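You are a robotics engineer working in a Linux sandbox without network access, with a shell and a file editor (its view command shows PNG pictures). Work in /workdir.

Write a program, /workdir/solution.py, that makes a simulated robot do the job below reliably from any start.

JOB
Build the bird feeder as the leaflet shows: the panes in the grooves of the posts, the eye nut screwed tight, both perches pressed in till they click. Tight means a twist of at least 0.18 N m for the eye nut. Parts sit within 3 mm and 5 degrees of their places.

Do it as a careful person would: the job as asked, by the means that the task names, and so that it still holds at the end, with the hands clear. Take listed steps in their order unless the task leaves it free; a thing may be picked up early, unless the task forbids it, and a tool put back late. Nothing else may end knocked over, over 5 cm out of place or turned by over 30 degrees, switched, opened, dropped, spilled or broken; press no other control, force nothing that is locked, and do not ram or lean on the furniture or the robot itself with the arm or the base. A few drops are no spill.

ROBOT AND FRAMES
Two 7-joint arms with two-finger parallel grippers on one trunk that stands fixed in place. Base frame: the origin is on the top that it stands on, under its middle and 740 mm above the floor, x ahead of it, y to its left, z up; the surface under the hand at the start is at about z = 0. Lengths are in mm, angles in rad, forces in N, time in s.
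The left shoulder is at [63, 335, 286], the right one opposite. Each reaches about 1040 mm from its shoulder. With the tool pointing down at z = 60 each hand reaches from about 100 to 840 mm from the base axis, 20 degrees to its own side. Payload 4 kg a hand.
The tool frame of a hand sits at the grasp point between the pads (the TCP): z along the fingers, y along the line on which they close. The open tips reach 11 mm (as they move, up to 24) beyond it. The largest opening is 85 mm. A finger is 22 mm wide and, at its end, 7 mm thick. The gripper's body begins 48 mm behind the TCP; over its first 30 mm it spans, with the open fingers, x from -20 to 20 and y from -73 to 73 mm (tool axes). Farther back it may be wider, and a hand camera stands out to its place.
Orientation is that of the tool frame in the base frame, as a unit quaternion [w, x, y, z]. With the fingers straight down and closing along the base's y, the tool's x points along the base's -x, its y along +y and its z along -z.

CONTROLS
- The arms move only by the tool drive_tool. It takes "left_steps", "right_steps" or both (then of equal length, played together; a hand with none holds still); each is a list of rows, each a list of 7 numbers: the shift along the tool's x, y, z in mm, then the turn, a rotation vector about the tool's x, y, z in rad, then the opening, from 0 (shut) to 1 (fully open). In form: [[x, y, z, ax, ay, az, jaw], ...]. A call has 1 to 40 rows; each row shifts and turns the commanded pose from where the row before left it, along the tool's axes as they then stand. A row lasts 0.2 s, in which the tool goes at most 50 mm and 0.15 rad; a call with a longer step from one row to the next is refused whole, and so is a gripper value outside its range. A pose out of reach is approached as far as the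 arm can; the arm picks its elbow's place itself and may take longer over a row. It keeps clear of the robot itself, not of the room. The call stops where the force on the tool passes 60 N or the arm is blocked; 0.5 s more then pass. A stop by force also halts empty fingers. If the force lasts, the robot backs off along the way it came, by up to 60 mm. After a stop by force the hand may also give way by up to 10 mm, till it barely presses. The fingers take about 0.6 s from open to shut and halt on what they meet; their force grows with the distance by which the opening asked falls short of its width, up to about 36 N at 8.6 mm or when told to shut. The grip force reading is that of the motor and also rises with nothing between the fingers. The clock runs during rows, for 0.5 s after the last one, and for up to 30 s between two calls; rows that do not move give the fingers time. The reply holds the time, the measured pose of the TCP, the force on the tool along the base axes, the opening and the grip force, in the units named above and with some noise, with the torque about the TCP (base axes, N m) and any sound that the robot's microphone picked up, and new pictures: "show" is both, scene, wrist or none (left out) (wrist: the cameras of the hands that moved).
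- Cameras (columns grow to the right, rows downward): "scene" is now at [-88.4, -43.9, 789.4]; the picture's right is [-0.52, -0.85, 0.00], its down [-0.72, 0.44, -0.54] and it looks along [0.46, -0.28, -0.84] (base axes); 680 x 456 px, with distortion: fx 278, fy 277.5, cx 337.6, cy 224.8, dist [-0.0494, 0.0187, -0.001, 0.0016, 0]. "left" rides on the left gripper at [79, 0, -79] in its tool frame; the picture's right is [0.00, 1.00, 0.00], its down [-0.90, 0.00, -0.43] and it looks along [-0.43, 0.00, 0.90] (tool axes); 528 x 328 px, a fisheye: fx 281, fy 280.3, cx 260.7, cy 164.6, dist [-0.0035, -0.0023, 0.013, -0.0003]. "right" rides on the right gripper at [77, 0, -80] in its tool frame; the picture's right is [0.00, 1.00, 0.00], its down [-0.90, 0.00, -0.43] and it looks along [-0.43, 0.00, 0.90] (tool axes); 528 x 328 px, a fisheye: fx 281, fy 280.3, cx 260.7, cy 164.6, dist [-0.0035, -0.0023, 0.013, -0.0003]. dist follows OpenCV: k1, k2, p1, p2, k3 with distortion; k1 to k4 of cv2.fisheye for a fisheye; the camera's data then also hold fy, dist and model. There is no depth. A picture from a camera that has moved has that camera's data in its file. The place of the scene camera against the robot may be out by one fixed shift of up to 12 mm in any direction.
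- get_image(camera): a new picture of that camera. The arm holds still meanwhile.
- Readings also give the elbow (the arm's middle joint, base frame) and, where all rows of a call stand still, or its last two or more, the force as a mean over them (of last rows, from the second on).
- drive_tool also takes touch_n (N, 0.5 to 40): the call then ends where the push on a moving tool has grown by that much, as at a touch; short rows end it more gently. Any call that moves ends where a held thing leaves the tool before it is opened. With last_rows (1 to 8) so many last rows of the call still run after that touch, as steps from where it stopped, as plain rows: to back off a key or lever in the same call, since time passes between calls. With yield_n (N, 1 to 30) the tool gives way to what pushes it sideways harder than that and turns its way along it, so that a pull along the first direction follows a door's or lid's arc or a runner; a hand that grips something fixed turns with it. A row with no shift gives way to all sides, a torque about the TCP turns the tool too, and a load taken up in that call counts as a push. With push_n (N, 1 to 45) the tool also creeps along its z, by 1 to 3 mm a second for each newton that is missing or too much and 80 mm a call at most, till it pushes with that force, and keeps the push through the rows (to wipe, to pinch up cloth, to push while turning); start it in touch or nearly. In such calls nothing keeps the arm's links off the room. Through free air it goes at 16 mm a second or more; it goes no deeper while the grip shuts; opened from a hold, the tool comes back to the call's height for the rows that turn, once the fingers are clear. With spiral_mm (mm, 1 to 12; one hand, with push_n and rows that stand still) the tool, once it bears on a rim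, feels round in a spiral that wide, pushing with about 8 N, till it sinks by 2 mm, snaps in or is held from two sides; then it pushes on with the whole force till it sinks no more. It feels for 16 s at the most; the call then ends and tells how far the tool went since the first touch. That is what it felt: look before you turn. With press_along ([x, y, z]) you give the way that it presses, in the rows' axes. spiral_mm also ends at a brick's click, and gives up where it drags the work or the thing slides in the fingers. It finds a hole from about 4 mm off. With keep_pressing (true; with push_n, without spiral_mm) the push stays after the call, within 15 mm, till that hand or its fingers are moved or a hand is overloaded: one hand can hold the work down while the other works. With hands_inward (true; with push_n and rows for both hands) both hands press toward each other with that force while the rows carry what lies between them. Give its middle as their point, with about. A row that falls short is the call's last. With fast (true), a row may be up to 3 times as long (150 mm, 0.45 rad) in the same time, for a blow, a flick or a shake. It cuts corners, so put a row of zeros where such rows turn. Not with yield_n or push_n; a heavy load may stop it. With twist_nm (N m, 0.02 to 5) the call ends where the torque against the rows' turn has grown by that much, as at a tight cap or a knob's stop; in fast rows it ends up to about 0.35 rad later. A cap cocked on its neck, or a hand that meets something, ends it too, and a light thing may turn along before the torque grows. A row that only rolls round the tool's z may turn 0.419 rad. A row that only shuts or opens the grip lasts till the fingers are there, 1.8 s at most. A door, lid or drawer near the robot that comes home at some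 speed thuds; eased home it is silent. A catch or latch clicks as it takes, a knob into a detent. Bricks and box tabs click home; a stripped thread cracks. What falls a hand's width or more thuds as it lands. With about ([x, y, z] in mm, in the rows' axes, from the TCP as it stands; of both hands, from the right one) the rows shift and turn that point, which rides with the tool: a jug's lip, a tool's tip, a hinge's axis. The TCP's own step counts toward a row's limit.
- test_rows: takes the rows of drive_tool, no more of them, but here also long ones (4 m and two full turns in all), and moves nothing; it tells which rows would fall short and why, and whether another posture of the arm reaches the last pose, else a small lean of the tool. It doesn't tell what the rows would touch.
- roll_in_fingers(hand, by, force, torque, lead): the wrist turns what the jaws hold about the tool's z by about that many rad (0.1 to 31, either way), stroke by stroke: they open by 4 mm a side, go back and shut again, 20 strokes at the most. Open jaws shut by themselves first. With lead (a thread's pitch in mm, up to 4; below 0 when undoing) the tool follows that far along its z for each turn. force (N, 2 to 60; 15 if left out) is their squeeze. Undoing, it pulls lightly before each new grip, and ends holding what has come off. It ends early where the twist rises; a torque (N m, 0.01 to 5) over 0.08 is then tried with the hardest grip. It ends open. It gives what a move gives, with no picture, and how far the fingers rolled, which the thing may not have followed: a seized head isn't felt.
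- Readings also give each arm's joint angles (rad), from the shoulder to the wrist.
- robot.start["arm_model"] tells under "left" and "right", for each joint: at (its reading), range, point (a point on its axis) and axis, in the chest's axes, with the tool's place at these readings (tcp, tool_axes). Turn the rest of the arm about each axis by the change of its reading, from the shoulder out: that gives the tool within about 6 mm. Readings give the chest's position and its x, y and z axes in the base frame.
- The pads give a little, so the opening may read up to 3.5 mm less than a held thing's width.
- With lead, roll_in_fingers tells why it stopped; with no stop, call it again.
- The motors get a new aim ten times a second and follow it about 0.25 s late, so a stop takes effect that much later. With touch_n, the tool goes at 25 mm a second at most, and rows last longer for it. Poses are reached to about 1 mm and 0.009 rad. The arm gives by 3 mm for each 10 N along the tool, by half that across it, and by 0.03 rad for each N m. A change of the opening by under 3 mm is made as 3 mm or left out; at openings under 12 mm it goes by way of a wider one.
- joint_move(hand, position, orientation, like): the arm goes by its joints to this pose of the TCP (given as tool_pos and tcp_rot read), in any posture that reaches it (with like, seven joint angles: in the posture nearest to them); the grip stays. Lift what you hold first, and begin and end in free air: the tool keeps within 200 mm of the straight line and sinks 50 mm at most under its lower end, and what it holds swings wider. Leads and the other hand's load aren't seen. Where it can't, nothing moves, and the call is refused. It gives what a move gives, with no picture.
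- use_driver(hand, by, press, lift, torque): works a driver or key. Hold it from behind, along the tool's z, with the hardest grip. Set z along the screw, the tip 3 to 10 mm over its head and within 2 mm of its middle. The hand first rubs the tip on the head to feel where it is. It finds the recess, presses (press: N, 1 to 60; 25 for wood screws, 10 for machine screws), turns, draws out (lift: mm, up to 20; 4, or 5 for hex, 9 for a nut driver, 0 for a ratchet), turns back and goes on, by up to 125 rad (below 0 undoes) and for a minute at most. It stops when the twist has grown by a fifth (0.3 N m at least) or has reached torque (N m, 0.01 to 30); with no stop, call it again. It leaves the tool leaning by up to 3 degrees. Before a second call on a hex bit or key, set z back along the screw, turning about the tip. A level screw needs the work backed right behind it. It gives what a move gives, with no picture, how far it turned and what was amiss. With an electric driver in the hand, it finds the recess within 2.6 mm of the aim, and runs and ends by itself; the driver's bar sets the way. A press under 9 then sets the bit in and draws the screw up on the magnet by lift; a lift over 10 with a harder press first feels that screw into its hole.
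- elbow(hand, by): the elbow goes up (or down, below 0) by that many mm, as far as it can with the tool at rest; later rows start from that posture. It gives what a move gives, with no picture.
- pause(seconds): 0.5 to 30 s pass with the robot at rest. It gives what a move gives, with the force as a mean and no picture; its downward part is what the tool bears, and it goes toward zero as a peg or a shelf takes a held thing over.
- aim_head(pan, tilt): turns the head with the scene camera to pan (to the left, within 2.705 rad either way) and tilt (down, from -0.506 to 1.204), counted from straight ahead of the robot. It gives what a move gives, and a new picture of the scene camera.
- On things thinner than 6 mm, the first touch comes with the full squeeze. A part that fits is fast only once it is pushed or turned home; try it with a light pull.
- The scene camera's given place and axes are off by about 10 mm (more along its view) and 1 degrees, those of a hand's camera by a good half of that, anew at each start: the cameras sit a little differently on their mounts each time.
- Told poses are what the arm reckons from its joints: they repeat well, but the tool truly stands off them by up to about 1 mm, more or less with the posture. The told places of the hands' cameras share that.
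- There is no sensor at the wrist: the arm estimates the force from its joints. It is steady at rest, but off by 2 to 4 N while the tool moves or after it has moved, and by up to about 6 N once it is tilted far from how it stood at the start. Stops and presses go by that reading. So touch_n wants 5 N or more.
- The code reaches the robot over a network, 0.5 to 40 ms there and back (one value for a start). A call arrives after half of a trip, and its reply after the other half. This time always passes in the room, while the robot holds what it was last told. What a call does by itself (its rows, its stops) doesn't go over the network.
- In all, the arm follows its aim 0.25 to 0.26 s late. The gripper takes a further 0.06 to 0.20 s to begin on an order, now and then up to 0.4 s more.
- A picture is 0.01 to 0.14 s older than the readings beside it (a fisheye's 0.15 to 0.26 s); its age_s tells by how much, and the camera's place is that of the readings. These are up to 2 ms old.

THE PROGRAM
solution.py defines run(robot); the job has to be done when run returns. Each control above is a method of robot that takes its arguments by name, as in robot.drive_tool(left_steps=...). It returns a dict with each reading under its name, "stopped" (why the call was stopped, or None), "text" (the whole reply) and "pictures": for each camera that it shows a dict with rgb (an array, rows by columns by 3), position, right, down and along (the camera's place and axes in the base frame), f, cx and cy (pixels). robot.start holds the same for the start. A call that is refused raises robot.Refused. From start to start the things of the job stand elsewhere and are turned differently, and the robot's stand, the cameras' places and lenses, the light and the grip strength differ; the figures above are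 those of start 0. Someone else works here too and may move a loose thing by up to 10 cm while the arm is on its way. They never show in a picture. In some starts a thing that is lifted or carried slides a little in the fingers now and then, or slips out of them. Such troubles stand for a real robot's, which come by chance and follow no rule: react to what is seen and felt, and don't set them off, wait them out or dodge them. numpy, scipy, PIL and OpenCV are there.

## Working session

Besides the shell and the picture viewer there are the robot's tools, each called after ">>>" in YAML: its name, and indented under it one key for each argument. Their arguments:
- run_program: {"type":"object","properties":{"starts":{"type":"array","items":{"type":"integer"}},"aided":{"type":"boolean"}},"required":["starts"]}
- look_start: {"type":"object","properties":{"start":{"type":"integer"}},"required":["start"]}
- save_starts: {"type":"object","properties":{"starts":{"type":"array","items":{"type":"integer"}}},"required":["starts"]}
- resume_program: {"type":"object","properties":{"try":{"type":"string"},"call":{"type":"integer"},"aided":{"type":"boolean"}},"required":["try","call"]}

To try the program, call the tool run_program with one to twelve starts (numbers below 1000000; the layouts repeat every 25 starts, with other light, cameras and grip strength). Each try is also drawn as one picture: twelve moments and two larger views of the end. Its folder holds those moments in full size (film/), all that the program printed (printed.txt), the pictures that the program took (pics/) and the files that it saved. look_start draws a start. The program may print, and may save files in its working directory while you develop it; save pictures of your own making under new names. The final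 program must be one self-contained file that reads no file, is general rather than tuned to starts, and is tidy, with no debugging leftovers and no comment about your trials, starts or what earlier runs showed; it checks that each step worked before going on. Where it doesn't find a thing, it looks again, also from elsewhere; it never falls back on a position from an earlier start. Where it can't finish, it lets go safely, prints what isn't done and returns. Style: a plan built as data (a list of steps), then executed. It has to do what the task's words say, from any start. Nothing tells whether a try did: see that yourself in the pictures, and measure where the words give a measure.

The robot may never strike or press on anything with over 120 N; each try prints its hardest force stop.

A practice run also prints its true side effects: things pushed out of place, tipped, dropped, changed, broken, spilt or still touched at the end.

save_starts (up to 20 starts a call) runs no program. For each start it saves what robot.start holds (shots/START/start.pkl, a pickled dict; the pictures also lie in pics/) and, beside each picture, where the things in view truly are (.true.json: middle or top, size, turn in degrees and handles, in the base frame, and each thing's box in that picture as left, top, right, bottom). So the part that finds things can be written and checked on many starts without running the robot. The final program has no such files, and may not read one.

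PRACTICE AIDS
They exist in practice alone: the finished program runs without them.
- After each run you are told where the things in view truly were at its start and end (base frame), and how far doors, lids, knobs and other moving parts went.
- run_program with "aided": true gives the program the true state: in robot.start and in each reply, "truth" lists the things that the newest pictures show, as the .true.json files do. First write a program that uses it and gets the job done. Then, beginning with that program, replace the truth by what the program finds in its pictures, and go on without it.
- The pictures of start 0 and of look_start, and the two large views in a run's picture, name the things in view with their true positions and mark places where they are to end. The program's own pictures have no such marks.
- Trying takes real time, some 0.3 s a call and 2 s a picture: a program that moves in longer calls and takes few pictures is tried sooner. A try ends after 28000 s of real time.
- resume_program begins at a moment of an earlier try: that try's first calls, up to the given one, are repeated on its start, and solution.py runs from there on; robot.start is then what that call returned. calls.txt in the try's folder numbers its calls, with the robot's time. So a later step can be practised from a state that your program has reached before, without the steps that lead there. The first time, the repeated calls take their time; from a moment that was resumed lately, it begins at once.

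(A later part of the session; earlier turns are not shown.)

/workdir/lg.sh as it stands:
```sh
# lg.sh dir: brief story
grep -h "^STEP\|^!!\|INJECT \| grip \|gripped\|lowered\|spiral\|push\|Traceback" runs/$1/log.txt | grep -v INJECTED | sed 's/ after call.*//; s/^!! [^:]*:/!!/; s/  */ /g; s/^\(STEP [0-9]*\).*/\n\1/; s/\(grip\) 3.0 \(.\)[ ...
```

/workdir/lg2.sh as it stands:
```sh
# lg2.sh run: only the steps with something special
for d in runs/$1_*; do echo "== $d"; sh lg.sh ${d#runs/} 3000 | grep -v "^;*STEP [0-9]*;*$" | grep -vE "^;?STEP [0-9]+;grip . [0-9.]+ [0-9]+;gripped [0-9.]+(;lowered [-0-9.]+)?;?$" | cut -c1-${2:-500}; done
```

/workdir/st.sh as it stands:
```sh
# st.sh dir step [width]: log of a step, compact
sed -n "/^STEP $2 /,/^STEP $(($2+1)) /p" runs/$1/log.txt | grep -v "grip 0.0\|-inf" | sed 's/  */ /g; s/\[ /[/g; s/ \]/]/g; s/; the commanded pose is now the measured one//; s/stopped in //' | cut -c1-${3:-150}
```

>>> run_program:
  starts: [149,100,105,106,108,110,113,117]
  aided: true

```text
start 149: the program ran to its end; ended at 1260 s after 832 calls; force stops 0; side effects: none; picture: runs/039_start149/film.png
truly, at the start (base frame, mm): bird feeder floor middle [524.0, -211.0, 101.0], turned 70.0 degrees; seed cone middle [633.0, -17.0, 28.0], turned 87.0 degrees; grooved post middle [632.0, -604.0, 76.0], turned 91.0 degrees; feeder pane middle [426.0, -447.0, 58.0], turned 91.0 degrees; grooved post middle [631.0, -539.0, 76.0], turned 91.0 degrees; feeder pane middle [428.0, -571.0, 58.0], turned 91.0 degrees; grooved post middle [630.0, -474.0, 76.0], turned -179.0 degrees; feeder pane middle [526.0, -446.0, 58.0], turned 91.0 degrees; grooved post middle [629.0, -409.0, 76.0], turned 1.0 degrees; feeder pane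 middle [528.0, -570.0, 58.0], turned 91.0 degrees; feeder roof middle [476.0, 122.0, 42.0], turned 87.0 degrees; eye nut middle [498.0, -19.0, 27.0], turned 87.0 degrees; round perch middle [606.0, 120.0, 21.0], turned 87.0 degrees; round perch middle [656.0, 117.0, 21.0], turned 87.0 degrees; teal t-shirt middle [264.0, -745.0, 44.0], its own corners (two of the hem, then the upper outer ends) [[257.0, -748.0, 33.0], [251.0, -743.0, 7.0], [325.0, -756.0, 6.0], [181.0, -777.0, 6.0]], the middle of its top edge [262.0, -804.0, 7.0], 15% lying open; cream parts board middle [525.0, -508.0, 13.0], turned 91.0 degrees
truly, at the end (base frame, mm): bird feeder floor middle [524.0, -211.0, 101.0], turned 88.0 degrees; seed cone middle [524.0, -210.0, 38.0], turned 24.0 degrees; grooved post middle [476.0, -255.0, 68.0], turned -2.0 degrees; feeder pane middle [478.0, -210.0, 80.0], turned 88.0 degrees; grooved post middle [568.0, -259.0, 68.0], turned 89.0 degrees; feeder pane middle [522.0, -257.0, 80.0], turned 178.0 degrees; grooved post middle [572.0, -166.0, 68.0], turned 178.0 degrees; feeder pane middle [525.0, -165.0, 80.0], turned 178.0 degrees; grooved post middle [480.0, -163.0, 68.0], turned -92.0 degrees; feeder pane middle [570.0, -213.0, 80.0], turned -92.0 degrees; feeder roof middle [524.0, -212.0, 161.0], turned 88.0 degrees; eye nut middle [493.0, 82.0, 27.0], turned -48.0 degrees; round perch middle [606.0, 120.0, 21.0], turned 87.0 degrees; round perch middle [656.0, 117.0, 21.0], turned 87.0 degrees; scrap tray middle [280.0, 315.0, 23.0], turned 90.0 degrees; teal t-shirt middle [264.0, -745.0, 44.0], its own corners (two of the hem, then the upper outer ends) [[257.0, -748.0, 33.0], [251.0, -743.0, 7.0], [325.0, -756.0, 6.0], [181.0, -777.0, 6.0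]], the middle of its top edge [262.0, -804.0, 7.0], 15% lying open
set post 3 in its socket: the part slipped out of the fingers
start the eye nut on the rod: the part slipped out of the fingers
start the eye nut on the rod: the eye nut does not go in
GAVE UP at 15 start the eye nut on the rod

start 100: the program ran to its end; ended at 1026 s after 484 calls; force stops 0; side effects: none; picture: runs/039_start100/film.png
truly, at the start (base frame, mm): bird feeder floor middle [519.0, -181.0, 101.0], turned 84.0 degrees; seed cone middle [637.0, -12.0, 28.0], turned 89.0 degrees; grooved post middle [640.0, -581.0, 76.0], turned 95.0 degrees; feeder pane middle [423.0, -441.0, 58.0], turned 95.0 degrees; grooved post middle [633.0, -516.0, 76.0], turned 95.0 degrees; feeder pane middle [434.0, -565.0, 58.0], turned 95.0 degrees; grooved post middle [627.0, -451.0, 76.0], turned -175.0 degrees; feeder pane middle [522.0, -432.0, 58.0], turned 95.0 degrees; grooved post middle [621.0, -387.0, 76.0], turned 5.0 degrees; feeder pane middle [534.0, -555.0, 58.0], turned 95.0 degrees; feeder roof middle [474.0, 121.0, 42.0], turned 89.0 degrees; eye nut middle [502.0, -20.0, 27.0], turned 89.0 degrees; round perch middle [605.0, 124.0, 21.0], turned 89.0 degrees; round perch middle [655.0, 123.0, 21.0], turned 89.0 degrees; cream parts board middle [534.0, 80.0, 11.0], turned 89.0 degrees; cream parts board middle [526.0, -494.0, 13.0], turned 95.0 degrees
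truly, at the end (base frame, mm): bird feeder floor middle [519.0, -182.0, 101.0], turned 84.0 degrees; seed cone middle [519.0, -183.0, 38.0], turned 74.0 degrees; grooved post middle [560.0, -233.0, 67.0], turned 84.0 degrees; feeder pane middle [473.0, -178.0, 80.0], turned -96.0 degrees; grooved post middle [468.0, -223.0, 67.0], turned -6.0 degrees; feeder pane middle [514.0, -228.0, 80.0], turned 174.0 degrees; grooved post middle [570.0, -141.0, 67.0], turned 174.0 degrees; feeder pane middle [524.0, -136.0, 80.0], turned 174.0 degrees; grooved post middle [478.0, -132.0, 67.0], turned -96.0 degrees; feeder pane middle [564.0, -187.0, 80.0], turned 84.0 degrees; feeder roof middle [519.0, -183.0, 161.0], turned 84.0 degrees; eye nut middle [519.0, -182.0, 214.0], turned 37.0 degrees; round perch middle [626.0, -194.0, 27.0], turned 84.0 degrees; round perch middle [412.0, -170.0, 27.0], turned 84.0 degrees; scrap tray middle [280.0, 315.0, 23.0], turned 90.0 degrees; teal t-shirt middle [264.0, -746.0, 44.0], its own corners (two of the hem, then the upper outer ends) [[257.0, -748.0, 33.0], [251.0, -743.0, 7.0], [325.0, -756.0, 6.0], [181.0, -777.0, 6.0]], the middle of its top edge [262.0, -804.0, 7.0], 15% lying open
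set the seed cone over the rod: the feeder comes along with what is lifted
The eye nut took a twist of 0.35 N m.
lay perch 1 in its notches: the perch does not seem to sit as it should
lay perch 1 in its notches: the perch is not where it was seen
END after call 482 cpu 82

start 105: the program ran to its end; ended at 957 s after 433 calls; force stops 0; side effects: none; picture: runs/039_start105/film.png
truly, at the start (base frame, mm): bird feeder floor middle [533.0, -203.0, 101.0], turned 92.0 degrees; seed cone middle [638.0, -42.0, 28.0], turned 88.0 degrees; grooved post middle [620.0, -599.0, 76.0], turned 89.0 degrees; feeder pane middle [420.0, -435.0, 58.0], turned 89.0 degrees; grooved post middle [621.0, -534.0, 76.0], turned 89.0 degrees; feeder pane middle [418.0, -559.0, 58.0], turned 89.0 degrees; grooved post middle [622.0, -469.0, 76.0], turned 179.0 degrees; feeder pane middle [520.0, -437.0, 58.0], turned 89.0 degrees; grooved post middle [623.0, -404.0, 76.0], turned -1.0 degrees; feeder pane middle [518.0, -561.0, 58.0], turned 89.0 degrees; feeder roof middle [477.0, 93.0, 42.0], turned 88.0 degrees; eye nut middle [503.0, -48.0, 27.0], turned 88.0 degrees; round perch middle [608.0, 94.0, 21.0], turned 88.0 degrees; round perch middle [658.0, 93.0, 21.0], turned 88.0 degrees; leaflet middle [245.0, -226.0, 133.0], turned 91.0 degrees; cream parts board middle [517.0, -499.0, 13.0], turned 89.0 degrees
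truly, at the end (base frame, mm): bird feeder floor middle [533.0, -204.0, 101.0], turned 92.0 degrees; seed cone middle [533.0, -204.0, 38.0], turned 166.0 degrees; grooved post middle [581.0, -248.0, 68.0], turned 92.0 degrees; feeder pane middle [579.0, -202.0, 80.0], turned 93.0 degrees; grooved post middle [489.0, -252.0, 68.0], turned 1.0 degrees; feeder pane middle [536.0, -250.0, 80.0], turned -178.0 degrees; grooved post middle [578.0, -156.0, 68.0], turned -178.0 degrees; feeder pane middle [532.0, -158.0, 80.0], turned -177.0 degrees; grooved post middle [486.0, -160.0, 68.0], turned -88.0 degrees; feeder pane middle [488.0, -206.0, 80.0], turned 92.0 degrees; feeder roof middle [534.0, -204.0, 161.0], turned 2.0 degrees; eye nut middle [576.0, -114.0, 7.0], turned 104.0 degrees; round perch middle [608.0, 94.0, 21.0], turned 88.0 degrees; round perch middle [658.0, 93.0, 21.0], turned 88.0 degrees; scrap tray middle [280.0, 315.0, 23.0], turned 90.0 degrees; teal t-shirt middle [264.0, -746.0, 44.0], its own corners (two of the hem, then the upper outer ends) [[257.0, -748.0, 33.0], [251.0, -743.0, 7.0], [325.0, -756.0, 6.0], [181.0, -777.0, 6.0]], the middle of its top edge [262.0, -804.0, 7.0], 15% lying open
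set post 3 in its socket: the part slipped out of the fingers
set post 4 in its socket: the post does not seem to sit as it should
start the eye nut on the rod: the part slipped out of the fingers
start the eye nut on the rod: the fingers missed the eye nut
start the eye nut on the rod: no grip fits the eye nut
GAVE UP at 15 start the eye nut on the rod

start 106: the program ran to its end; ended at 880 s after 425 calls; force stops 0; side effects: none; picture: runs/039_start106/film.png
truly, at the start (base frame, mm): bird feeder floor middle [517.0, -220.0, 101.0], turned 97.0 degrees; seed cone middle [637.0, -17.0, 28.0], turned 88.0 degrees; grooved post middle [619.0, -569.0, 76.0], turned 88.0 degrees; feeder pane middle [422.0, -401.0, 58.0], turned 88.0 degrees; grooved post middle [621.0, -504.0, 76.0], turned 88.0 degrees; feeder pane middle [418.0, -525.0, 58.0], turned 88.0 degrees; grooved post middle [624.0, -439.0, 76.0], turned 178.0 degrees; feeder pane middle [522.0, -405.0, 58.0], turned 88.0 degrees; grooved post middle [627.0, -374.0, 76.0], turned -2.0 degrees; feeder pane middle [517.0, -529.0, 58.0], turned 88.0 degrees; feeder roof middle [477.0, 119.0, 42.0], turned 88.0 degrees; eye nut middle [502.0, -22.0, 27.0], turned 88.0 degrees; round perch middle [607.0, 119.0, 21.0], turned 88.0 degrees; round perch middle [657.0, 118.0, 21.0], turned 88.0 degrees; cream parts board middle [518.0, -467.0, 13.0], turned 88.0 degrees; leaflet middle [249.0, -236.0, 133.0], turned 90.0 degrees
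truly, at the end (base frame, mm): bird feeder floor middle [522.0, -218.0, 101.0], turned 96.0 degrees; seed cone middle [522.0, -218.0, 38.0], turned 47.0 degrees; grooved post middle [482.0, -269.0, 67.0], turned 5.0 degrees; feeder pane middle [568.0, -213.0, 80.0], turned 96.0 degrees; grooved post middle [573.0, -259.0, 67.0], turned 95.0 degrees; feeder pane middle [527.0, -263.0, 80.0], turned -173.0 degrees; grooved post middle [563.0, -167.0, 67.0], turned -172.0 degrees; feeder pane middle [517.0, -173.0, 80.0], turned -174.0 degrees; grooved post middle [471.0, -177.0, 67.0], turned -84.0 degrees; feeder pane middle [476.0, -223.0, 80.0], turned -84.0 degrees; feeder roof middle [522.0, -218.0, 161.0], turned 96.0 degrees; eye nut middle [522.0, -218.0, 214.0], turned 53.0 degrees; round perch middle [630.0, -206.0, 27.0], turned 96.0 degrees; round perch middle [415.0, -229.0, 27.0], turned -84.0 degrees; scrap tray middle [280.0, 315.0, 23.0], turned 90.0 degrees; teal t-shirt middle [264.0, -746.0, 44.0], its own corners (two of the hem, then the upper outer ends) [[257.0, -748.0, 33.0], [251.0, -743.0, 7.0], [325.0, -756.0, 6.0], [181.0, -777.0, 6.0]], the middle of its top edge [262.0, -804.0, 7.0], 15% lying open
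The eye nut took a twist of 0.36 N m.
END after call 424 cpu 73

start 108: the program ran to its end; ended at 871 s after 410 calls; force stops 0; side effects: none; picture: runs/039_start108/film.png
truly, at the start (base frame, mm): bird feeder floor middle [511.0, -252.0, 101.0], turned 86.0 degrees; seed cone middle [632.0, -42.0, 28.0], turned 84.0 degrees; grooved post middle [618.0, -589.0, 76.0], turned 90.0 degrees; feeder pane middle [416.0, -429.0, 58.0], turned 90.0 degrees; grooved post middle [618.0, -524.0, 76.0], turned 90.0 degrees; feeder pane middle [416.0, -553.0, 58.0], turned 90.0 degrees; grooved post middle [618.0, -459.0, 76.0], turned 180.0 degrees; feeder pane middle [516.0, -429.0, 58.0], turned 90.0 degrees; grooved post middle [618.0, -394.0, 76.0], turned 0.0 degrees; feeder pane middle [516.0, -553.0, 58.0], turned 90.0 degrees; feeder roof middle [482.0, 104.0, 42.0], turned 84.0 degrees; eye nut middle [497.0, -38.0, 27.0], turned 84.0 degrees; round perch middle [612.0, 96.0, 21.0], turned 84.0 degrees; round perch middle [662.0, 90.0, 21.0], turned 84.0 degrees; cream parts board middle [513.0, -491.0, 13.0], turned 90.0 degrees; leaflet middle [245.0, -221.0, 133.0], turned 89.0 degrees
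truly, at the end (base frame, mm): bird feeder floor middle [509.0, -253.0, 101.0], turned 85.0 degrees; seed cone middle [509.0, -253.0, 38.0], turned 34.0 degrees; grooved post middle [552.0, -303.0, 67.0], turned 85.0 degrees; feeder pane middle [463.0, -250.0, 80.0], turned -95.0 degrees; grooved post middle [460.0, -296.0, 67.0], turned -5.0 degrees; feeder pane middle [506.0, -300.0, 80.0], turned 175.0 degrees; grooved post middle [559.0, -211.0, 67.0], turned 175.0 degrees; feeder pane middle [513.0, -208.0, 80.0], turned 176.0 degrees; grooved post middle [467.0, -204.0, 67.0], turned -95.0 degrees; feeder pane middle [555.0, -258.0, 80.0], turned -95.0 degrees; feeder roof middle [509.0, -253.0, 161.0], turned 85.0 degrees; eye nut middle [509.0, -253.0, 214.0], turned 42.0 degrees; round perch middle [617.0, -263.0, 27.0], turned 85.0 degrees; round perch middle [402.0, -244.0, 27.0], turned 85.0 degrees; scrap tray middle [280.0, 315.0, 23.0], turned 90.0 degrees; teal t-shirt middle [264.0, -746.0, 44.0], its own corners (two of the hem, then the upper outer ends) [[257.0, -748.0, 33.0], [251.0, -743.0, 7.0], [325.0, -756.0, 6.0], [181.0, -777.0, 6.0]], the middle of its top edge [262.0, -804.0, 7.0], 15% lying open
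The eye nut took a twist of 0.48 N m.
END after call 409 cpu 67

start 110: the program ran to its end; ended at 865 s after 415 calls; force stops 0; side effects: none; picture: runs/039_start110/film.png
truly, at the start (base frame, mm): bird feeder floor middle [538.0, -210.0, 101.0], turned 104.0 degrees; seed cone middle [635.0, -25.0, 28.0], turned 89.0 degrees; grooved post middle [627.0, -590.0, 76.0], turned 92.0 degrees; feeder pane middle [418.0, -439.0, 58.0], turned 92.0 degrees; grooved post middle [624.0, -525.0, 76.0], turned 92.0 degrees; feeder pane middle [423.0, -563.0, 58.0], turned 92.0 degrees; grooved post middle [621.0, -460.0, 76.0], turned -178.0 degrees; feeder pane middle [518.0, -435.0, 58.0], turned 92.0 degrees; grooved post middle [619.0, -395.0, 76.0], turned 2.0 degrees; feeder pane middle [523.0, -559.0, 58.0], turned 92.0 degrees; feeder roof middle [472.0, 107.0, 42.0], turned 89.0 degrees; eye nut middle [500.0, -33.0, 27.0], turned 89.0 degrees; round perch middle [603.0, 110.0, 21.0], turned 89.0 degrees; round perch middle [653.0, 110.0, 21.0], turned 89.0 degrees; cream parts board middle [518.0, -497.0, 13.0], turned 92.0 degrees; cream parts board middle [532.0, 66.0, 11.0], turned 89.0 degrees
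truly, at the end (base frame, mm): bird feeder floor middle [540.0, -209.0, 101.0], turned 104.0 degrees; seed cone middle [540.0, -208.0, 38.0], turned 73.0 degrees; grooved post middle [506.0, -264.0, 67.0], turned 14.0 degrees; feeder pane middle [584.0, -197.0, 80.0], turned 104.0 degrees; grooved post middle [596.0, -242.0, 67.0], turned 105.0 degrees; feeder pane middle [551.0, -253.0, 80.0], turned -166.0 degrees; grooved post middle [573.0, -153.0, 67.0], turned -166.0 degrees; grooved post middle [484.0, -175.0, 67.0], turned -76.0 degrees; feeder pane middle [495.0, -219.0, 80.0], turned -76.0 degrees; feeder roof middle [540.0, -208.0, 161.0], turned 104.0 degrees; eye nut middle [540.0, -209.0, 214.0], turned 58.0 degrees; round perch middle [435.0, -235.0, 27.0], turned 104.0 degrees; round perch middle [644.0, -182.0, 27.0], turned 104.0 degrees; scrap tray middle [280.0, 315.0, 23.0], turned 90.0 degrees; teal t-shirt middle [264.0, -746.0, 44.0], its own corners (two of the hem, then the upper outer ends) [[257.0, -748.0, 33.0], [251.0, -743.0, 7.0], [325.0, -756.0, 6.0], [181.0, -777.0, 6.0]], the middle of its top edge [262.0, -804.0, 7.0], 15% lying open; splint basket middle [270.0, -752.0, 28.0], turned 90.0 degrees
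The eye nut took a twist of 0.29 N m.
END after call 414 cpu 57

start 113: the program ran to its end; ended at 948 s after 467 calls; force stops 0; side effects: none; picture: runs/039_start113/film.png
truly, at the start (base frame, mm): bird feeder floor middle [526.0, -216.0, 101.0], turned 75.0 degrees; seed cone middle [640.0, -28.0, 28.0], turned 91.0 degrees; grooved post middle [635.0, -613.0, 76.0], turned 90.0 degrees; feeder pane middle [432.0, -453.0, 58.0], turned 90.0 degrees; grooved post middle [635.0, -548.0, 76.0], turned 90.0 degrees; feeder pane middle [432.0, -577.0, 58.0], turned 90.0 degrees; grooved post middle [635.0, -482.0, 76.0], turned 180.0 degrees; feeder pane middle [532.0, -453.0, 58.0], turned 90.0 degrees; grooved post middle [635.0, -418.0, 76.0], turned 0.0 degrees; feeder pane middle [532.0, -577.0, 58.0], turned 90.0 degrees; feeder roof middle [472.0, 98.0, 42.0], turned 91.0 degrees; eye nut middle [505.0, -41.0, 27.0], turned 91.0 degrees; round perch middle [602.0, 106.0, 21.0], turned 91.0 degrees; round perch middle [652.0, 108.0, 21.0], turned 91.0 degrees; cream parts board middle [530.0, -515.0, 13.0], turned 90.0 degrees; leaflet middle [251.0, -259.0, 133.0], turned 86.0 degrees
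truly, at the end (base frame, mm): bird feeder floor middle [525.0, -216.0, 101.0], turned 75.0 degrees; seed cone middle [525.0, -216.0, 38.0], turned 173.0 degrees; grooved post middle [558.0, -273.0, 67.0], turned 75.0 degrees; feeder pane middle [481.0, -205.0, 80.0], turned -106.0 degrees; grooved post middle [469.0, -249.0, 67.0], turned -15.0 degrees; feeder pane middle [513.0, -261.0, 80.0], turned 165.0 degrees; grooved post middle [582.0, -184.0, 67.0], turned 166.0 degrees; grooved post middle [493.0, -160.0, 67.0], turned -105.0 degrees; feeder pane middle [570.0, -229.0, 80.0], turned 74.0 degrees; feeder roof middle [525.0, -217.0, 161.0], turned 75.0 degrees; eye nut middle [525.0, -216.0, 214.0], turned 4.0 degrees; round perch middle [421.0, -187.0, 27.0], turned 74.0 degrees; round perch middle [629.0, -245.0, 27.0], turned 74.0 degrees; scrap tray middle [280.0, 315.0, 23.0], turned 90.0 degrees; teal t-shirt middle [264.0, -745.0, 44.0], its own corners (two of the hem, then the upper outer ends) [[257.0, -748.0, 33.0], [251.0, -743.0, 7.0], [325.0, -756.0, 6.0], [181.0, -777.0, 6.0]], the middle of its top edge [262.0, -804.0, 7.0], 15% lying open; splint basket middle [270.0, -752.0, 28.0], turned 90.0 degrees
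The eye nut took a twist of 0.53 N m.
END after call 466 cpu 63

start 117: the program ran to its end; ended at 852 s after 399 calls; force stops 0; side effects: none; picture: runs/039_start117/film.png
truly, at the start (base frame, mm): bird feeder floor middle [528.0, -230.0, 101.0], turned 100.0 degrees; seed cone middle [624.0, -35.0, 28.0], turned 80.0 degrees; grooved post middle [620.0, -610.0, 76.0], turned 90.0 degrees; feeder pane middle [418.0, -450.0, 58.0], turned 90.0 degrees; grooved post middle [620.0, -545.0, 76.0], turned 90.0 degrees; feeder pane middle [418.0, -574.0, 58.0], turned 90.0 degrees; grooved post middle [621.0, -480.0, 76.0], turned 180.0 degrees; feeder pane middle [518.0, -451.0, 58.0], turned 90.0 degrees; grooved post middle [621.0, -415.0, 76.0], turned 0.0 degrees; feeder pane middle [518.0, -575.0, 58.0], turned 90.0 degrees; feeder roof middle [485.0, 123.0, 42.0], turned 80.0 degrees; eye nut middle [489.0, -21.0, 27.0], turned 80.0 degrees; round perch middle [614.0, 104.0, 21.0], turned 80.0 degrees; round perch middle [664.0, 95.0, 21.0], turned 80.0 degrees; leaflet middle [244.0, -229.0, 133.0], turned 92.0 degrees; cream parts board middle [537.0, 72.0, 11.0], turned 80.0 degrees
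truly, at the end (base frame, mm): bird feeder floor middle [528.0, -231.0, 101.0], turned 100.0 degrees; seed cone middle [528.0, -231.0, 38.0], turned 165.0 degrees; grooved post middle [491.0, -284.0, 67.0], turned 10.0 degrees; feeder pane middle [573.0, -223.0, 80.0], turned -80.0 degrees; grooved post middle [581.0, -268.0, 67.0], turned 100.0 degrees; feeder pane middle [535.0, -275.0, 80.0], turned -170.0 degrees; grooved post middle [565.0, -177.0, 67.0], turned -170.0 degrees; grooved post middle [475.0, -193.0, 67.0], turned -81.0 degrees; feeder pane middle [483.0, -239.0, 80.0], turned -80.0 degrees; feeder roof middle [528.0, -231.0, 161.0], turned 100.0 degrees; eye nut middle [528.0, -231.0, 214.0], turned 46.0 degrees; round perch middle [422.0, -250.0, 27.0], turned 100.0 degrees; round perch middle [635.0, -212.0, 27.0], turned 100.0 degrees; scrap tray middle [280.0, 315.0, 23.0], turned 90.0 degrees; teal t-shirt middle [264.0, -746.0, 44.0], its own corners (two of the hem, then the upper outer ends) [[257.0, -748.0, 33.0], [251.0, -743.0, 7.0], [325.0, -756.0, 6.0], [181.0, -777.0, 6.0]], the middle of its top edge [262.0, -804.0, 7.0], 15% lying open; splint basket middle [270.0, -752.0, 28.0], turned 90.0 degrees
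The eye nut took a twist of 0.36 N m.
END after call 398 cpu 59
```

```bash
cd /workdir; sh lg2.sh 039 420
```

```text
== runs/039_start100
STEP 5;grip r 4.83 0;gripped 17.3;lowered 67.44;!! the feeder comes along with what is lifted
STEP 16;!! The eye nut took a twist of 0.35 N m.
STEP 17;grip l 2.94 27;gripped 10.1;lowered 5.48;!! the perch does not seem to sit as it should;grip l -0.08 48;!! the perch is not where it was seen;grip l -0.65 27;gripped 10.1;lowered 6.26
STEP 20;!! END;

== runs/039_start105
STEP 8;grip r 5.1 0;gripped 17.9;!! the part slipped out of the fingers;grip r 4.34 0;gripped 17.9;lowered 0.04
STEP 9;grip r 4.22 43;gripped 17.9;lowered 0.59;!! the post does not seem to sit as it should;grip r 6.0 0;gripped 17.9;lowered 0.65
STEP 15;grip r 6.0 0;gripped 5.5;!! the part slipped out of the fingers;6 nogrip;grip r 2.3 186;gripped 0.0;!! the fingers missed the eye nut;8 nogrip;!! no grip fits the eye nut;8 nogrip;!! no grip fits the eye nut;8 nogrip;!! no grip fits the eye nut;8 nogrip;!! no grip fits the eye nut;8 nogrip;!! no grip fits the eye nut;8 nogrip;!! no grip fits the eye nut;8 nogrip;!! no grip fits the eye nut;8 nogrip;!! no grip

== runs/039_start106
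STEP 16;!! The eye nut took a twist of 0.36 N m.
STEP 20;!! END;

== runs/039_start108
STEP 16;!! The eye nut took a twist of 0.48 N m.
STEP 20;!! END;

== runs/039_start110
STEP 16;!! The eye nut took a twist of 0.29 N m.
STEP 20;!! END;

== runs/039_start113
STEP 16;!! The eye nut took a twist of 0.53 N m.
STEP 20;!! END;

== runs/039_start117
STEP 16;!! The eye nut took a twist of 0.36 N m.
STEP 20;!! END;

== runs/039_start149
STEP 8;grip r 4.72 0;gripped 18.1;!! the part slipped out of the fingers;grip r 3.94 0;gripped 18.1;lowered 0.83
STEP 9;nogrip;grip r 1.51 54;gripped 18.1;lowered -3.73;grip r 3.95 0;gripped 18.4;lowered 0.15
STEP 15;grip r 6.0 0;gripped 5.7;!! the part slipped out of the fingers;2 nogrip;grip r 2.92 3;gripped 5.7;9 !! the eye nut does not go in;!! GAVE UP at 15 start the eye nut on the rod;
```

```bash
cd /workdir && sh st.sh 039_start149 15 170 | head -90
```

```text
STEP 15 start the eye nut on the rod after call 298 t 648.7 cpu 68
 grip 3.0 right 6.0 0 [497.81 -19.69 47.97] [179.9 0.1 86.6] [523.96 -211.3 237.3] [180. -0.1 -62.1] 0.0
 seen eye nut v[85] 0.76 moved [0.25 -0.01 0.03] [-0.1 -0.1 0.7] -> [497.84 -19.99 8.01] [0. -0.1 -92.6]
 gripped 5.7 [-0.19 0.18 -0.39]
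 [304 t660] row 5 (right hand): the held thing left the tool
!! start the eye nut on the rod: the part slipped out of the fingers
 seen plain board v[86, 87, 88] 0.98 moved [-0.22 -0.17 0.11] [0. -0. 0.] -> [533.16 78.4 0.46] [0.1 -0. -3.2]
 seen eye nut: none
 seen eye nut v[86, 87, 88] 0.81 moved [-8.94 0.3 -20.36] [0.3 -79.1 1.7] -> [498.23 -11.33 17.83] [4.3 79.2 92.9]
 seen eye nut v[89, 90, 91] 0.76 moved [-0.11 0.03 0.16] [-1.1 0.3 -0.1] -> [498.26 -11.16 17.75] [-4.5 -78.9 -88.]
 grip 3.0 right 2.92 3 [499.92 19.28 41.53] [-179.1 18.9 87.9] [481.52 93.59 42.93] [-179.9 -60. -48.3] 0.0
 seen eye nut v[92] 0.84 moved [0.1 -0.23 -0.21] [-0.2 -0.1 -0.1] -> [498.02 -11.37 17.82] [-4.1 -79.1 -88.6]
 gripped 5.7 [0.39 -0.68 -0.53]
 elbow 53.65 6.14 [499.4 19.5 71.9] [-179.4 19.1 87.6] [499.58 19.28 71.44] [-179.1 19. 87.7]
 seen plain board v[93] 1.00 moved [-0.12 0.78 -0.56] [-0.1 0. -0.1] -> [533.08 79.18 -0.1] [-0. 0. -3.2]
 held eye nut v[93] 0.17 moved [0.47 0. -0.12] [0. -0.2 0.] -> [492.75 80.75 23.1] [0.3 -0.5 131.7] 0.8 -0.2 0.0
 elbow 20.6 4.45 [481.7 93.7 58.6] [179.5 -60. -47.8] [481.5 93.6 58.1] [179.5 -60. -47.8]
 seen plain board v[94] 1.00 moved [0.21 0.08 0.08] [0. -0. -0.] -> [533.29 79.25 -0.01] [-0. -0. -3.2]
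 held eye nut v[94] 0.17 moved [0.45 0. -0.11] [0. -0.2 0.] -> [492.75 82.02 22.74] [0. -0.1 131.7] 0.8 0.6 0.0
 seen plain board v[95] 1.00 moved [0.01 -0.01 -0.03] [0. 0. -0.] -> [533.29 79.24 -0.05] [-0. -0. -3.2]
 held eye nut v[95] 0.17 moved [0.46 0. -0.11] [0. -0.2 0.] -> [492.75 82.02 22.74] [0. -0.1 131.7] 0.8 0.4 0.0
 seen plain board v[96] 1.00 moved [-0.02 0.01 -0.01] [-0. -0. 0.] -> [533.27 79.25 -0.06] [-0. -0. -3.2]
 held eye nut v[96] 0.17 moved [0.47 0. -0.12] [0. -0.2 0.] -> [492.73 82.03 22.73] [0. -0.1 131.7] 0.8 0.4 0.0
 seen plain board v[97] 1.00 moved [0.04 -0.03 0.01] [0. -0. -0.] -> [533.31 79.22 -0.05] [-0. -0. -3.2]
 held eye nut v[97] 0.17 moved [0.43 0. -0.11] [0. -0.2 0.] -> [492.76 82. 22.74] [0. -0.1 131.7] 0.8 -0.2 0.0
 seen plain board v[98] 1.00 moved [-0.32 0.26 0.07] [-0. -0. 0.1] -> [533. 79.5 0.02] [-0. -0. -3.2]
 held eye nut v[98] 0.17 moved [0.44 0. -0.1] [0. -0.2 0.] -> [493.56 81.81 22.45] [0. -0.1 131.7] 0.8 -0.1 0.0
 seen plain board v[99] 1.00 moved [0.06 -0.04 0.03] [0. -0. -0.] -> [533.06 79.46 0.05] [-0. -0. -3.2]
 held eye nut v[99] 0.17 moved [0.54 0. -0.14] [0. -0.2 0.] -> [492.59 82.18 22.51] [0. -0.1 131.7] 0.8 -0.2 0.0
 seen plain board v[100] 1.00 moved [0. -0.01 0.] [0. 0. 0.] -> [533.06 79.45 0.06] [-0. -0. -3.2]
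 held eye nut v[100] 0.17 moved [0.51 0. -0.13] [0. -0.2 0.] -> [492.61 82.16 22.52] [0. -0.1 131.7] 0.8 -0.2 0.0
 seen plain board v[101] 1.00 moved [-0.05 -0.02 -0.02] [0. 0. 0.] -> [533.01 79.44 0.04] [-0. -0. -3.2]
 held eye nut v[101] 0.17 moved [0.51 0. -0.13] [0. -0.2 0.] -> [492.61 82.16 22.52] [0. -0.1 131.7] 0.8 -0.2 0.0
 seen plain board v[102] 1.00 moved [0.14 0.04 0.02] [-0. 0. -0.] -> [533.15 79.47 0.06] [-0. -0. -3.2]
 held eye nut v[102] 0.17 moved [0.45 0. -0.12] [0. -0.1 0.] -> [492.65 82.12 22.53] [0. -0. 131.7] 0.8 -0.2 0.0
 seen plain board v[103] 1.00 moved [-0.18 -0.19 0.09] [-0. -0. 0.] -> [532.96 79.29 0.15] [-0. -0. -3.2]
 held eye nut v[103] 0.17 moved [0.45 0. -0.11] [0. -0.2 0.] -> [492.75 82.02 23.24] [0. -0.1 131.7] 0.8 -0.1 0.0
 seen plain board v[104] 1.00 moved [-0.01 0.07 -0.04] [-0. -0. 0.] -> [532.96 79.36 0.11] [-0. -0. -3.2]
 held eye nut v[104] 0.25 moved [0.51 0.05 -0.13] [0. -0.2 -0.] -> [492.68 82.03 23.22] [0. -0.1 131.7] 1.1 0.1 0.0
 seen plain board v[105] 1.00 moved [-0.02 -0.01 -0.01] [0. -0. 0.] -> [532.94 79.35 0.1] [-0. -0. -3.2]
 held eye nut v[105] 0.17 moved [0.55 0. -0.14] [0. -0.2 0.] -> [492.68 82.09 23.21] [0. -0.1 131.7] 0.8 -0.2 0.0
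 seen plain board v[106] 1.00 moved [0.01 0.02 -0.] [-0. 0. -0.] -> [532.95 79.37 0.1] [-0. -0. -3.2]
 held eye nut v[106] 0.25 moved [0.48 0.07 -0.13] [0. -0.2 -0.] -> [492.68 82. 23.23] [0. -0.1 131.7] 1.1 -0.3 0.0
 seen plain board v[107] 1.00 moved [0. -0. 0.02] [-0. -0. 0.] -> [532.95 79.37 0.12] [-0. -0. -3.2]
 held eye nut v[107] 0.17 moved [0.52 0. -0.14] [0. -0.2 0.] -> [492.71 82.07 23.22] [0. -0.1 131.7] 0.8 -0.2 0.0
 seen plain board v[108] 1.00 moved [0. -0.01 -0.01] [0. 0. -0.] -> [532.95 79.36 0.11] [-0. -0. -3.2]
 held eye nut v[108] 0.17 moved [0.55 0. -0.14] [0. -0.2 0.] -> [492.68 82.09 23.21] [0. -0.1 131.7] 0.8 -0.2 0.0
 seen plain board v[109] 1.00 moved [0.07 0.08 -0.19] [0. 0. -0.] -> [533.02 79.43 -0.08] [-0. -0. -3.3]
 held eye nut v[109] 0.25 moved [0.56 0.09 -0.16] [0. -0.2 -0.] -> [492.46 82.34 23.] [-0.2 -0.7 131.8] 1.1 0.2 0.0
 seen plain board v[110] 1.00 moved [0.01 -0.04 0.02] [0. 0. 0.] -> [533.03 79.39 -0.07] [-0. -0. -3.3]
 held eye nut v[110] 0.17 moved [0.6 0. -0.17] [0. -0.2 0.] -> [492.5 82.43 23.09] [-0.2 -0.7 131.8] 0.8 -0.2 0.0
 seen plain board v[111] 1.00 moved [0.09 0.17 -0.04] [-0. -0. 0.1] -> [533.14 79.55 -0.1] [-0. -0. -3.2]
 held eye nut v[111] 0.17 moved [0.62 0. -0.16] [0. -0.2 0.] -> [492.58 81.5 22.19] [-0. -0.1 131.8] 0.7 -0.2 0.0
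 seen plain board v[112] 1.00 moved [0.03 0. 0.02] [-0. 0. -0.] -> [533.17 79.55 -0.08] [-0. -0. -3.2]
 held eye nut v[112] 0.17 moved [0.67 0. -0.17] [0. -0.3 0.] -> [492.51 81.47 22.39] [0.1 -0.1 131.8] 0.7 -0.3 0.0
 seen plain board v[113] 1.00 moved [0.01 0.01 0.] [-0. 0. -0.] -> [533.17 79.56 -0.08] [-0. -0. -3.2]
 held eye nut v[113] 0.17 moved [0.61 0. -0.15] [0. -0.3 0.] -> [492.55 81.52 22.31] [0.1 -0.1 131.8] 0.7 -0.3 0.0
 seen plain board v[114] 1.00 moved [-0.24 -0.08 0.06] [0. 0. 0.] -> [532.93 79.49 -0.01] [-0. -0. -3.2]
 held eye nut v[114] 0.17 moved [0.7 0. -0.18] [0. -0.3 0.] -> [492.72 82.26 22.76] [-0. -0.2 131.8] 0.7 -0.3 0.0
 seen plain board v[115] 1.00 moved [-0. -0.07 -0.05] [-0. -0. -0.] -> [532.92 79.43 -0.06] [-0. -0. -3.2]
 held eye nut v[115] 0.17 moved [0.66 0. -0.17] [0. -0.2 0.] -> [492.71 82.17 22.78] [0. -0.1 131.7] 0.8 0.2 0.0
 seen plain board v[116] 1.00 moved [-0.01 0.03 -0.02] [-0. -0. 0.] -> [532.91 79.46 -0.08] [-0. -0. -3.2]
 held eye nut v[116] 0.17 moved [0.67 0. -0.18] [0. -0.2 0.] -> [492.71 82.18 22.77] [0. -0.1 131.7] 0.8 -0.2 0.0
 seen plain board v[117] 1.00 moved [-0.05 -0.03 0.02] [0. 0. -0.] -> [532.86 79.43 -0.06] [-0. -0. -3.2]
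 held eye nut v[117] 0.25 moved [0.75 0.03 -0.2] [0. -0.3 -0.] -> [492.63 82.22 22.75] [0. -0.1 131.7] 1.1 -0.3 0.0
!! start the eye nut on the rod: the eye nut does not go in
 seen plain board v[118] 1.00 moved [-0.01 0.01 -0.] [0. 0. -0.] -> [532.85 79.44 -0.06] [-0. -0. -3.2]
 held eye nut v[118] 0.25 moved [0.7 0.06 -0.2] [0. -0.2 -0.] -> [492.64 82.16 22.76] [0. -0.1 131.7] 1.1 -0.3 0.0
 seen plain board v[119] 1.00 moved [0.06 0.01 -0.01] [0. -0. 0.] -> [532.91 79.45 -0.07] [-0. -0. -3.2]
 held eye nut v[119] 0.17 moved [0.71 0. -0.18] [0. -0.3 0.] -> [492.68 82.21 22.77] [0. -0.1 131.7] 0.7 -0.3 0.0
 seen plain board v[120] 1.00 moved [-0.01 -0.01 0.12] [-0. -0. 0.] -> [532.9 79.44 0.05] [-0. -0. -3.2]
 held eye nut v[120] 0.17 moved [0.66 0. -0.17] [0. -0.2 0.] -> [492.53 82.3 22.64] [0.2 -0.6 132.2] 0.7 0.1 0.0
 seen plain board v[121] 1.00 moved [0. -0.01 -0.07] [-0. -0. 0.] -> [532.9 79.43 -0.01] [-0. -0. -3.2]
 held eye nut v[121] 0.17 moved [0.71 0. -0.19] [0. -0.3 0.] -> [492.5 82.33 22.63] [0.2 -0.6 132.2] 0.7 -0.1 0.0
 seen plain board v[122] 1.00 moved [0.28 -0.11 0.13] [0. 0. -0.] -> [533.17 79.3 0.12] [-0. -0. -3.2]
 held eye nut v[122] 0.17 moved [0.46 0. -0.11] [0. -0.2 0.] -> [492.94 82.02 22.74] [0. -0.1 131.7] 0.8 -0.1 0.0
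 seen plain board v[123] 1.00 moved [0.03 0.05 0.01] [0. -0. -0.] -> [533.2 79.35 0.13] [-0. -0. -3.3]
 held eye nut v[123] 0.17 moved [0.48 0. -0.12] [0. -0.2 0.] -> [492.93 82.04 22.73] [0. -0.1 131.7] 0.8 -0.2 0.0
 seen plain board v[124] 1.00 moved [-0.03 -0.02 -0.01] [0. 0. 0.] -> [533.17 79.34 0.12] [-0. -0. -3.2]
 held eye nut v[124] 0.17 moved [0.47 0. -0.11] [0. -0.2 0.] -> [492.94 82.03 22.64] [0. -0.1 131.7] 0.8 -0.1 0.0
 seen plain board v[125] 1.00 moved [-0.28 0.04 -0.12] [0. -0. 0.] -> [532.89 79.39 0.01] [-0. -0. -3.2]
 held eye nut v[125] 0.17 moved [0.68 0. -0.17] [0. -0.3 0.] -> [492.8 82.19 23.68] [0. -0.1 131.7] 0.7 0.1 0.0
 seen plain board v[126] 1.00 moved [0. -0.02 0.05] [-0. 0. -0.] -> [532.89 79.37 0.06] [-0. -0. -3.2]
 held eye nut v[126] 0.25 moved [0.66 -0.05 -0.17] [-0. -0.3 0.] -> [492.85 82.3 23.79] [-0. -0.1 131.7] 0.8 0.1 0.0
 seen plain board v[127] 1.00 moved [0.21 0.06 0.1] [-0. 0. -0.] -> [533.11 79.42 0.16] [-0. -0. -3.2]
 held eye nut v[127] 0.17 moved [0.49 0. -0.12] [0. -0.2 0.] -> [492.93 82.04 22.63] [0. -0.1 131.7] 0.8 -0.1 0.0
 seen plain board v[128] 1.00 moved [0. 0. 0.04] [-0. 0. -0.] -> [533.11 79.42 0.2] [-0. -0. -3.2]
 held eye nut v[128] 0.17 moved [0.59 0. -0.14] [0. -0.3 0.] -> [492.86 82.02 22.61] [0. -0.1 131.7] 0.7 -0.3 0.0
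 seen plain board v[129] 1.00 moved [0.03 -0.06 -0.29] [0. -0. 0.] -> [533.14 79.36 -0.08] [-0. -0. -3.2]
 held eye nut v[129] 0.17 moved [0.58 0. -0.15] [0. -0.2 0.] -> [492.81 82.07 23.6] [-0. -0.1 131.8] 0.8 -0.2 0.0
```

```bash
cd /workdir && cat vv.py; OMP_NUM_THREADS=1 python3 vv.py 039_start149 2 94 2>&1 | tail -3
```

```text
from dev import *
ALL = [FLOORS, CONES, POSTS, PANES, ROOFS, NUTS, PERCHES, RACKS, BOARDS]
def lv(run,n):
    f=glob.glob('/workdir/runs/%03d_*/v%03d.pkl'%(run,n))[0] if isinstance(run,int) else glob.glob('/workdir/runs/%s/v%03d.pkl'%(run,n))[0]
    d=ld(f); v=View(d['pic'],d['tool'],d['gap'],d['mount'],d['cast'] if d.get('cast') is not None else table_tone([d['pic']])); v.d=d; s=d['state']
    v.items=[(ALL[k].shape,p) for k,p,q in s['parts']] if s else []; v.fix=[]
    v.load=s and s['load']; v.n=n
    return v
def raw(v,sc=1,label=True):
    im=cv2.resize(v.rgb[:,:,::-1].clip(0,255).astype(np.uint8),None,fx=sc,fy=sc,interpolation=cv2.INTER_CUBIC)
    if label: cv2.putText(im,str(v.n),(4,14),0,0.5,(0,255,255),1)
    return im
if __name__=='__main__':
    run=sys.argv[1]; run=int(run) if run.isdigit() else run; sc=float(sys.argv[2]); ims=[]
    for a in sys.argv[3:]:
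        v=lv(run,int(a.rstrip('o')))
        ims.append(show(v,v.items+v.fix,sc,crop=False) if a.endswith('o') else raw(v,sc))
    sheet(ims)
```

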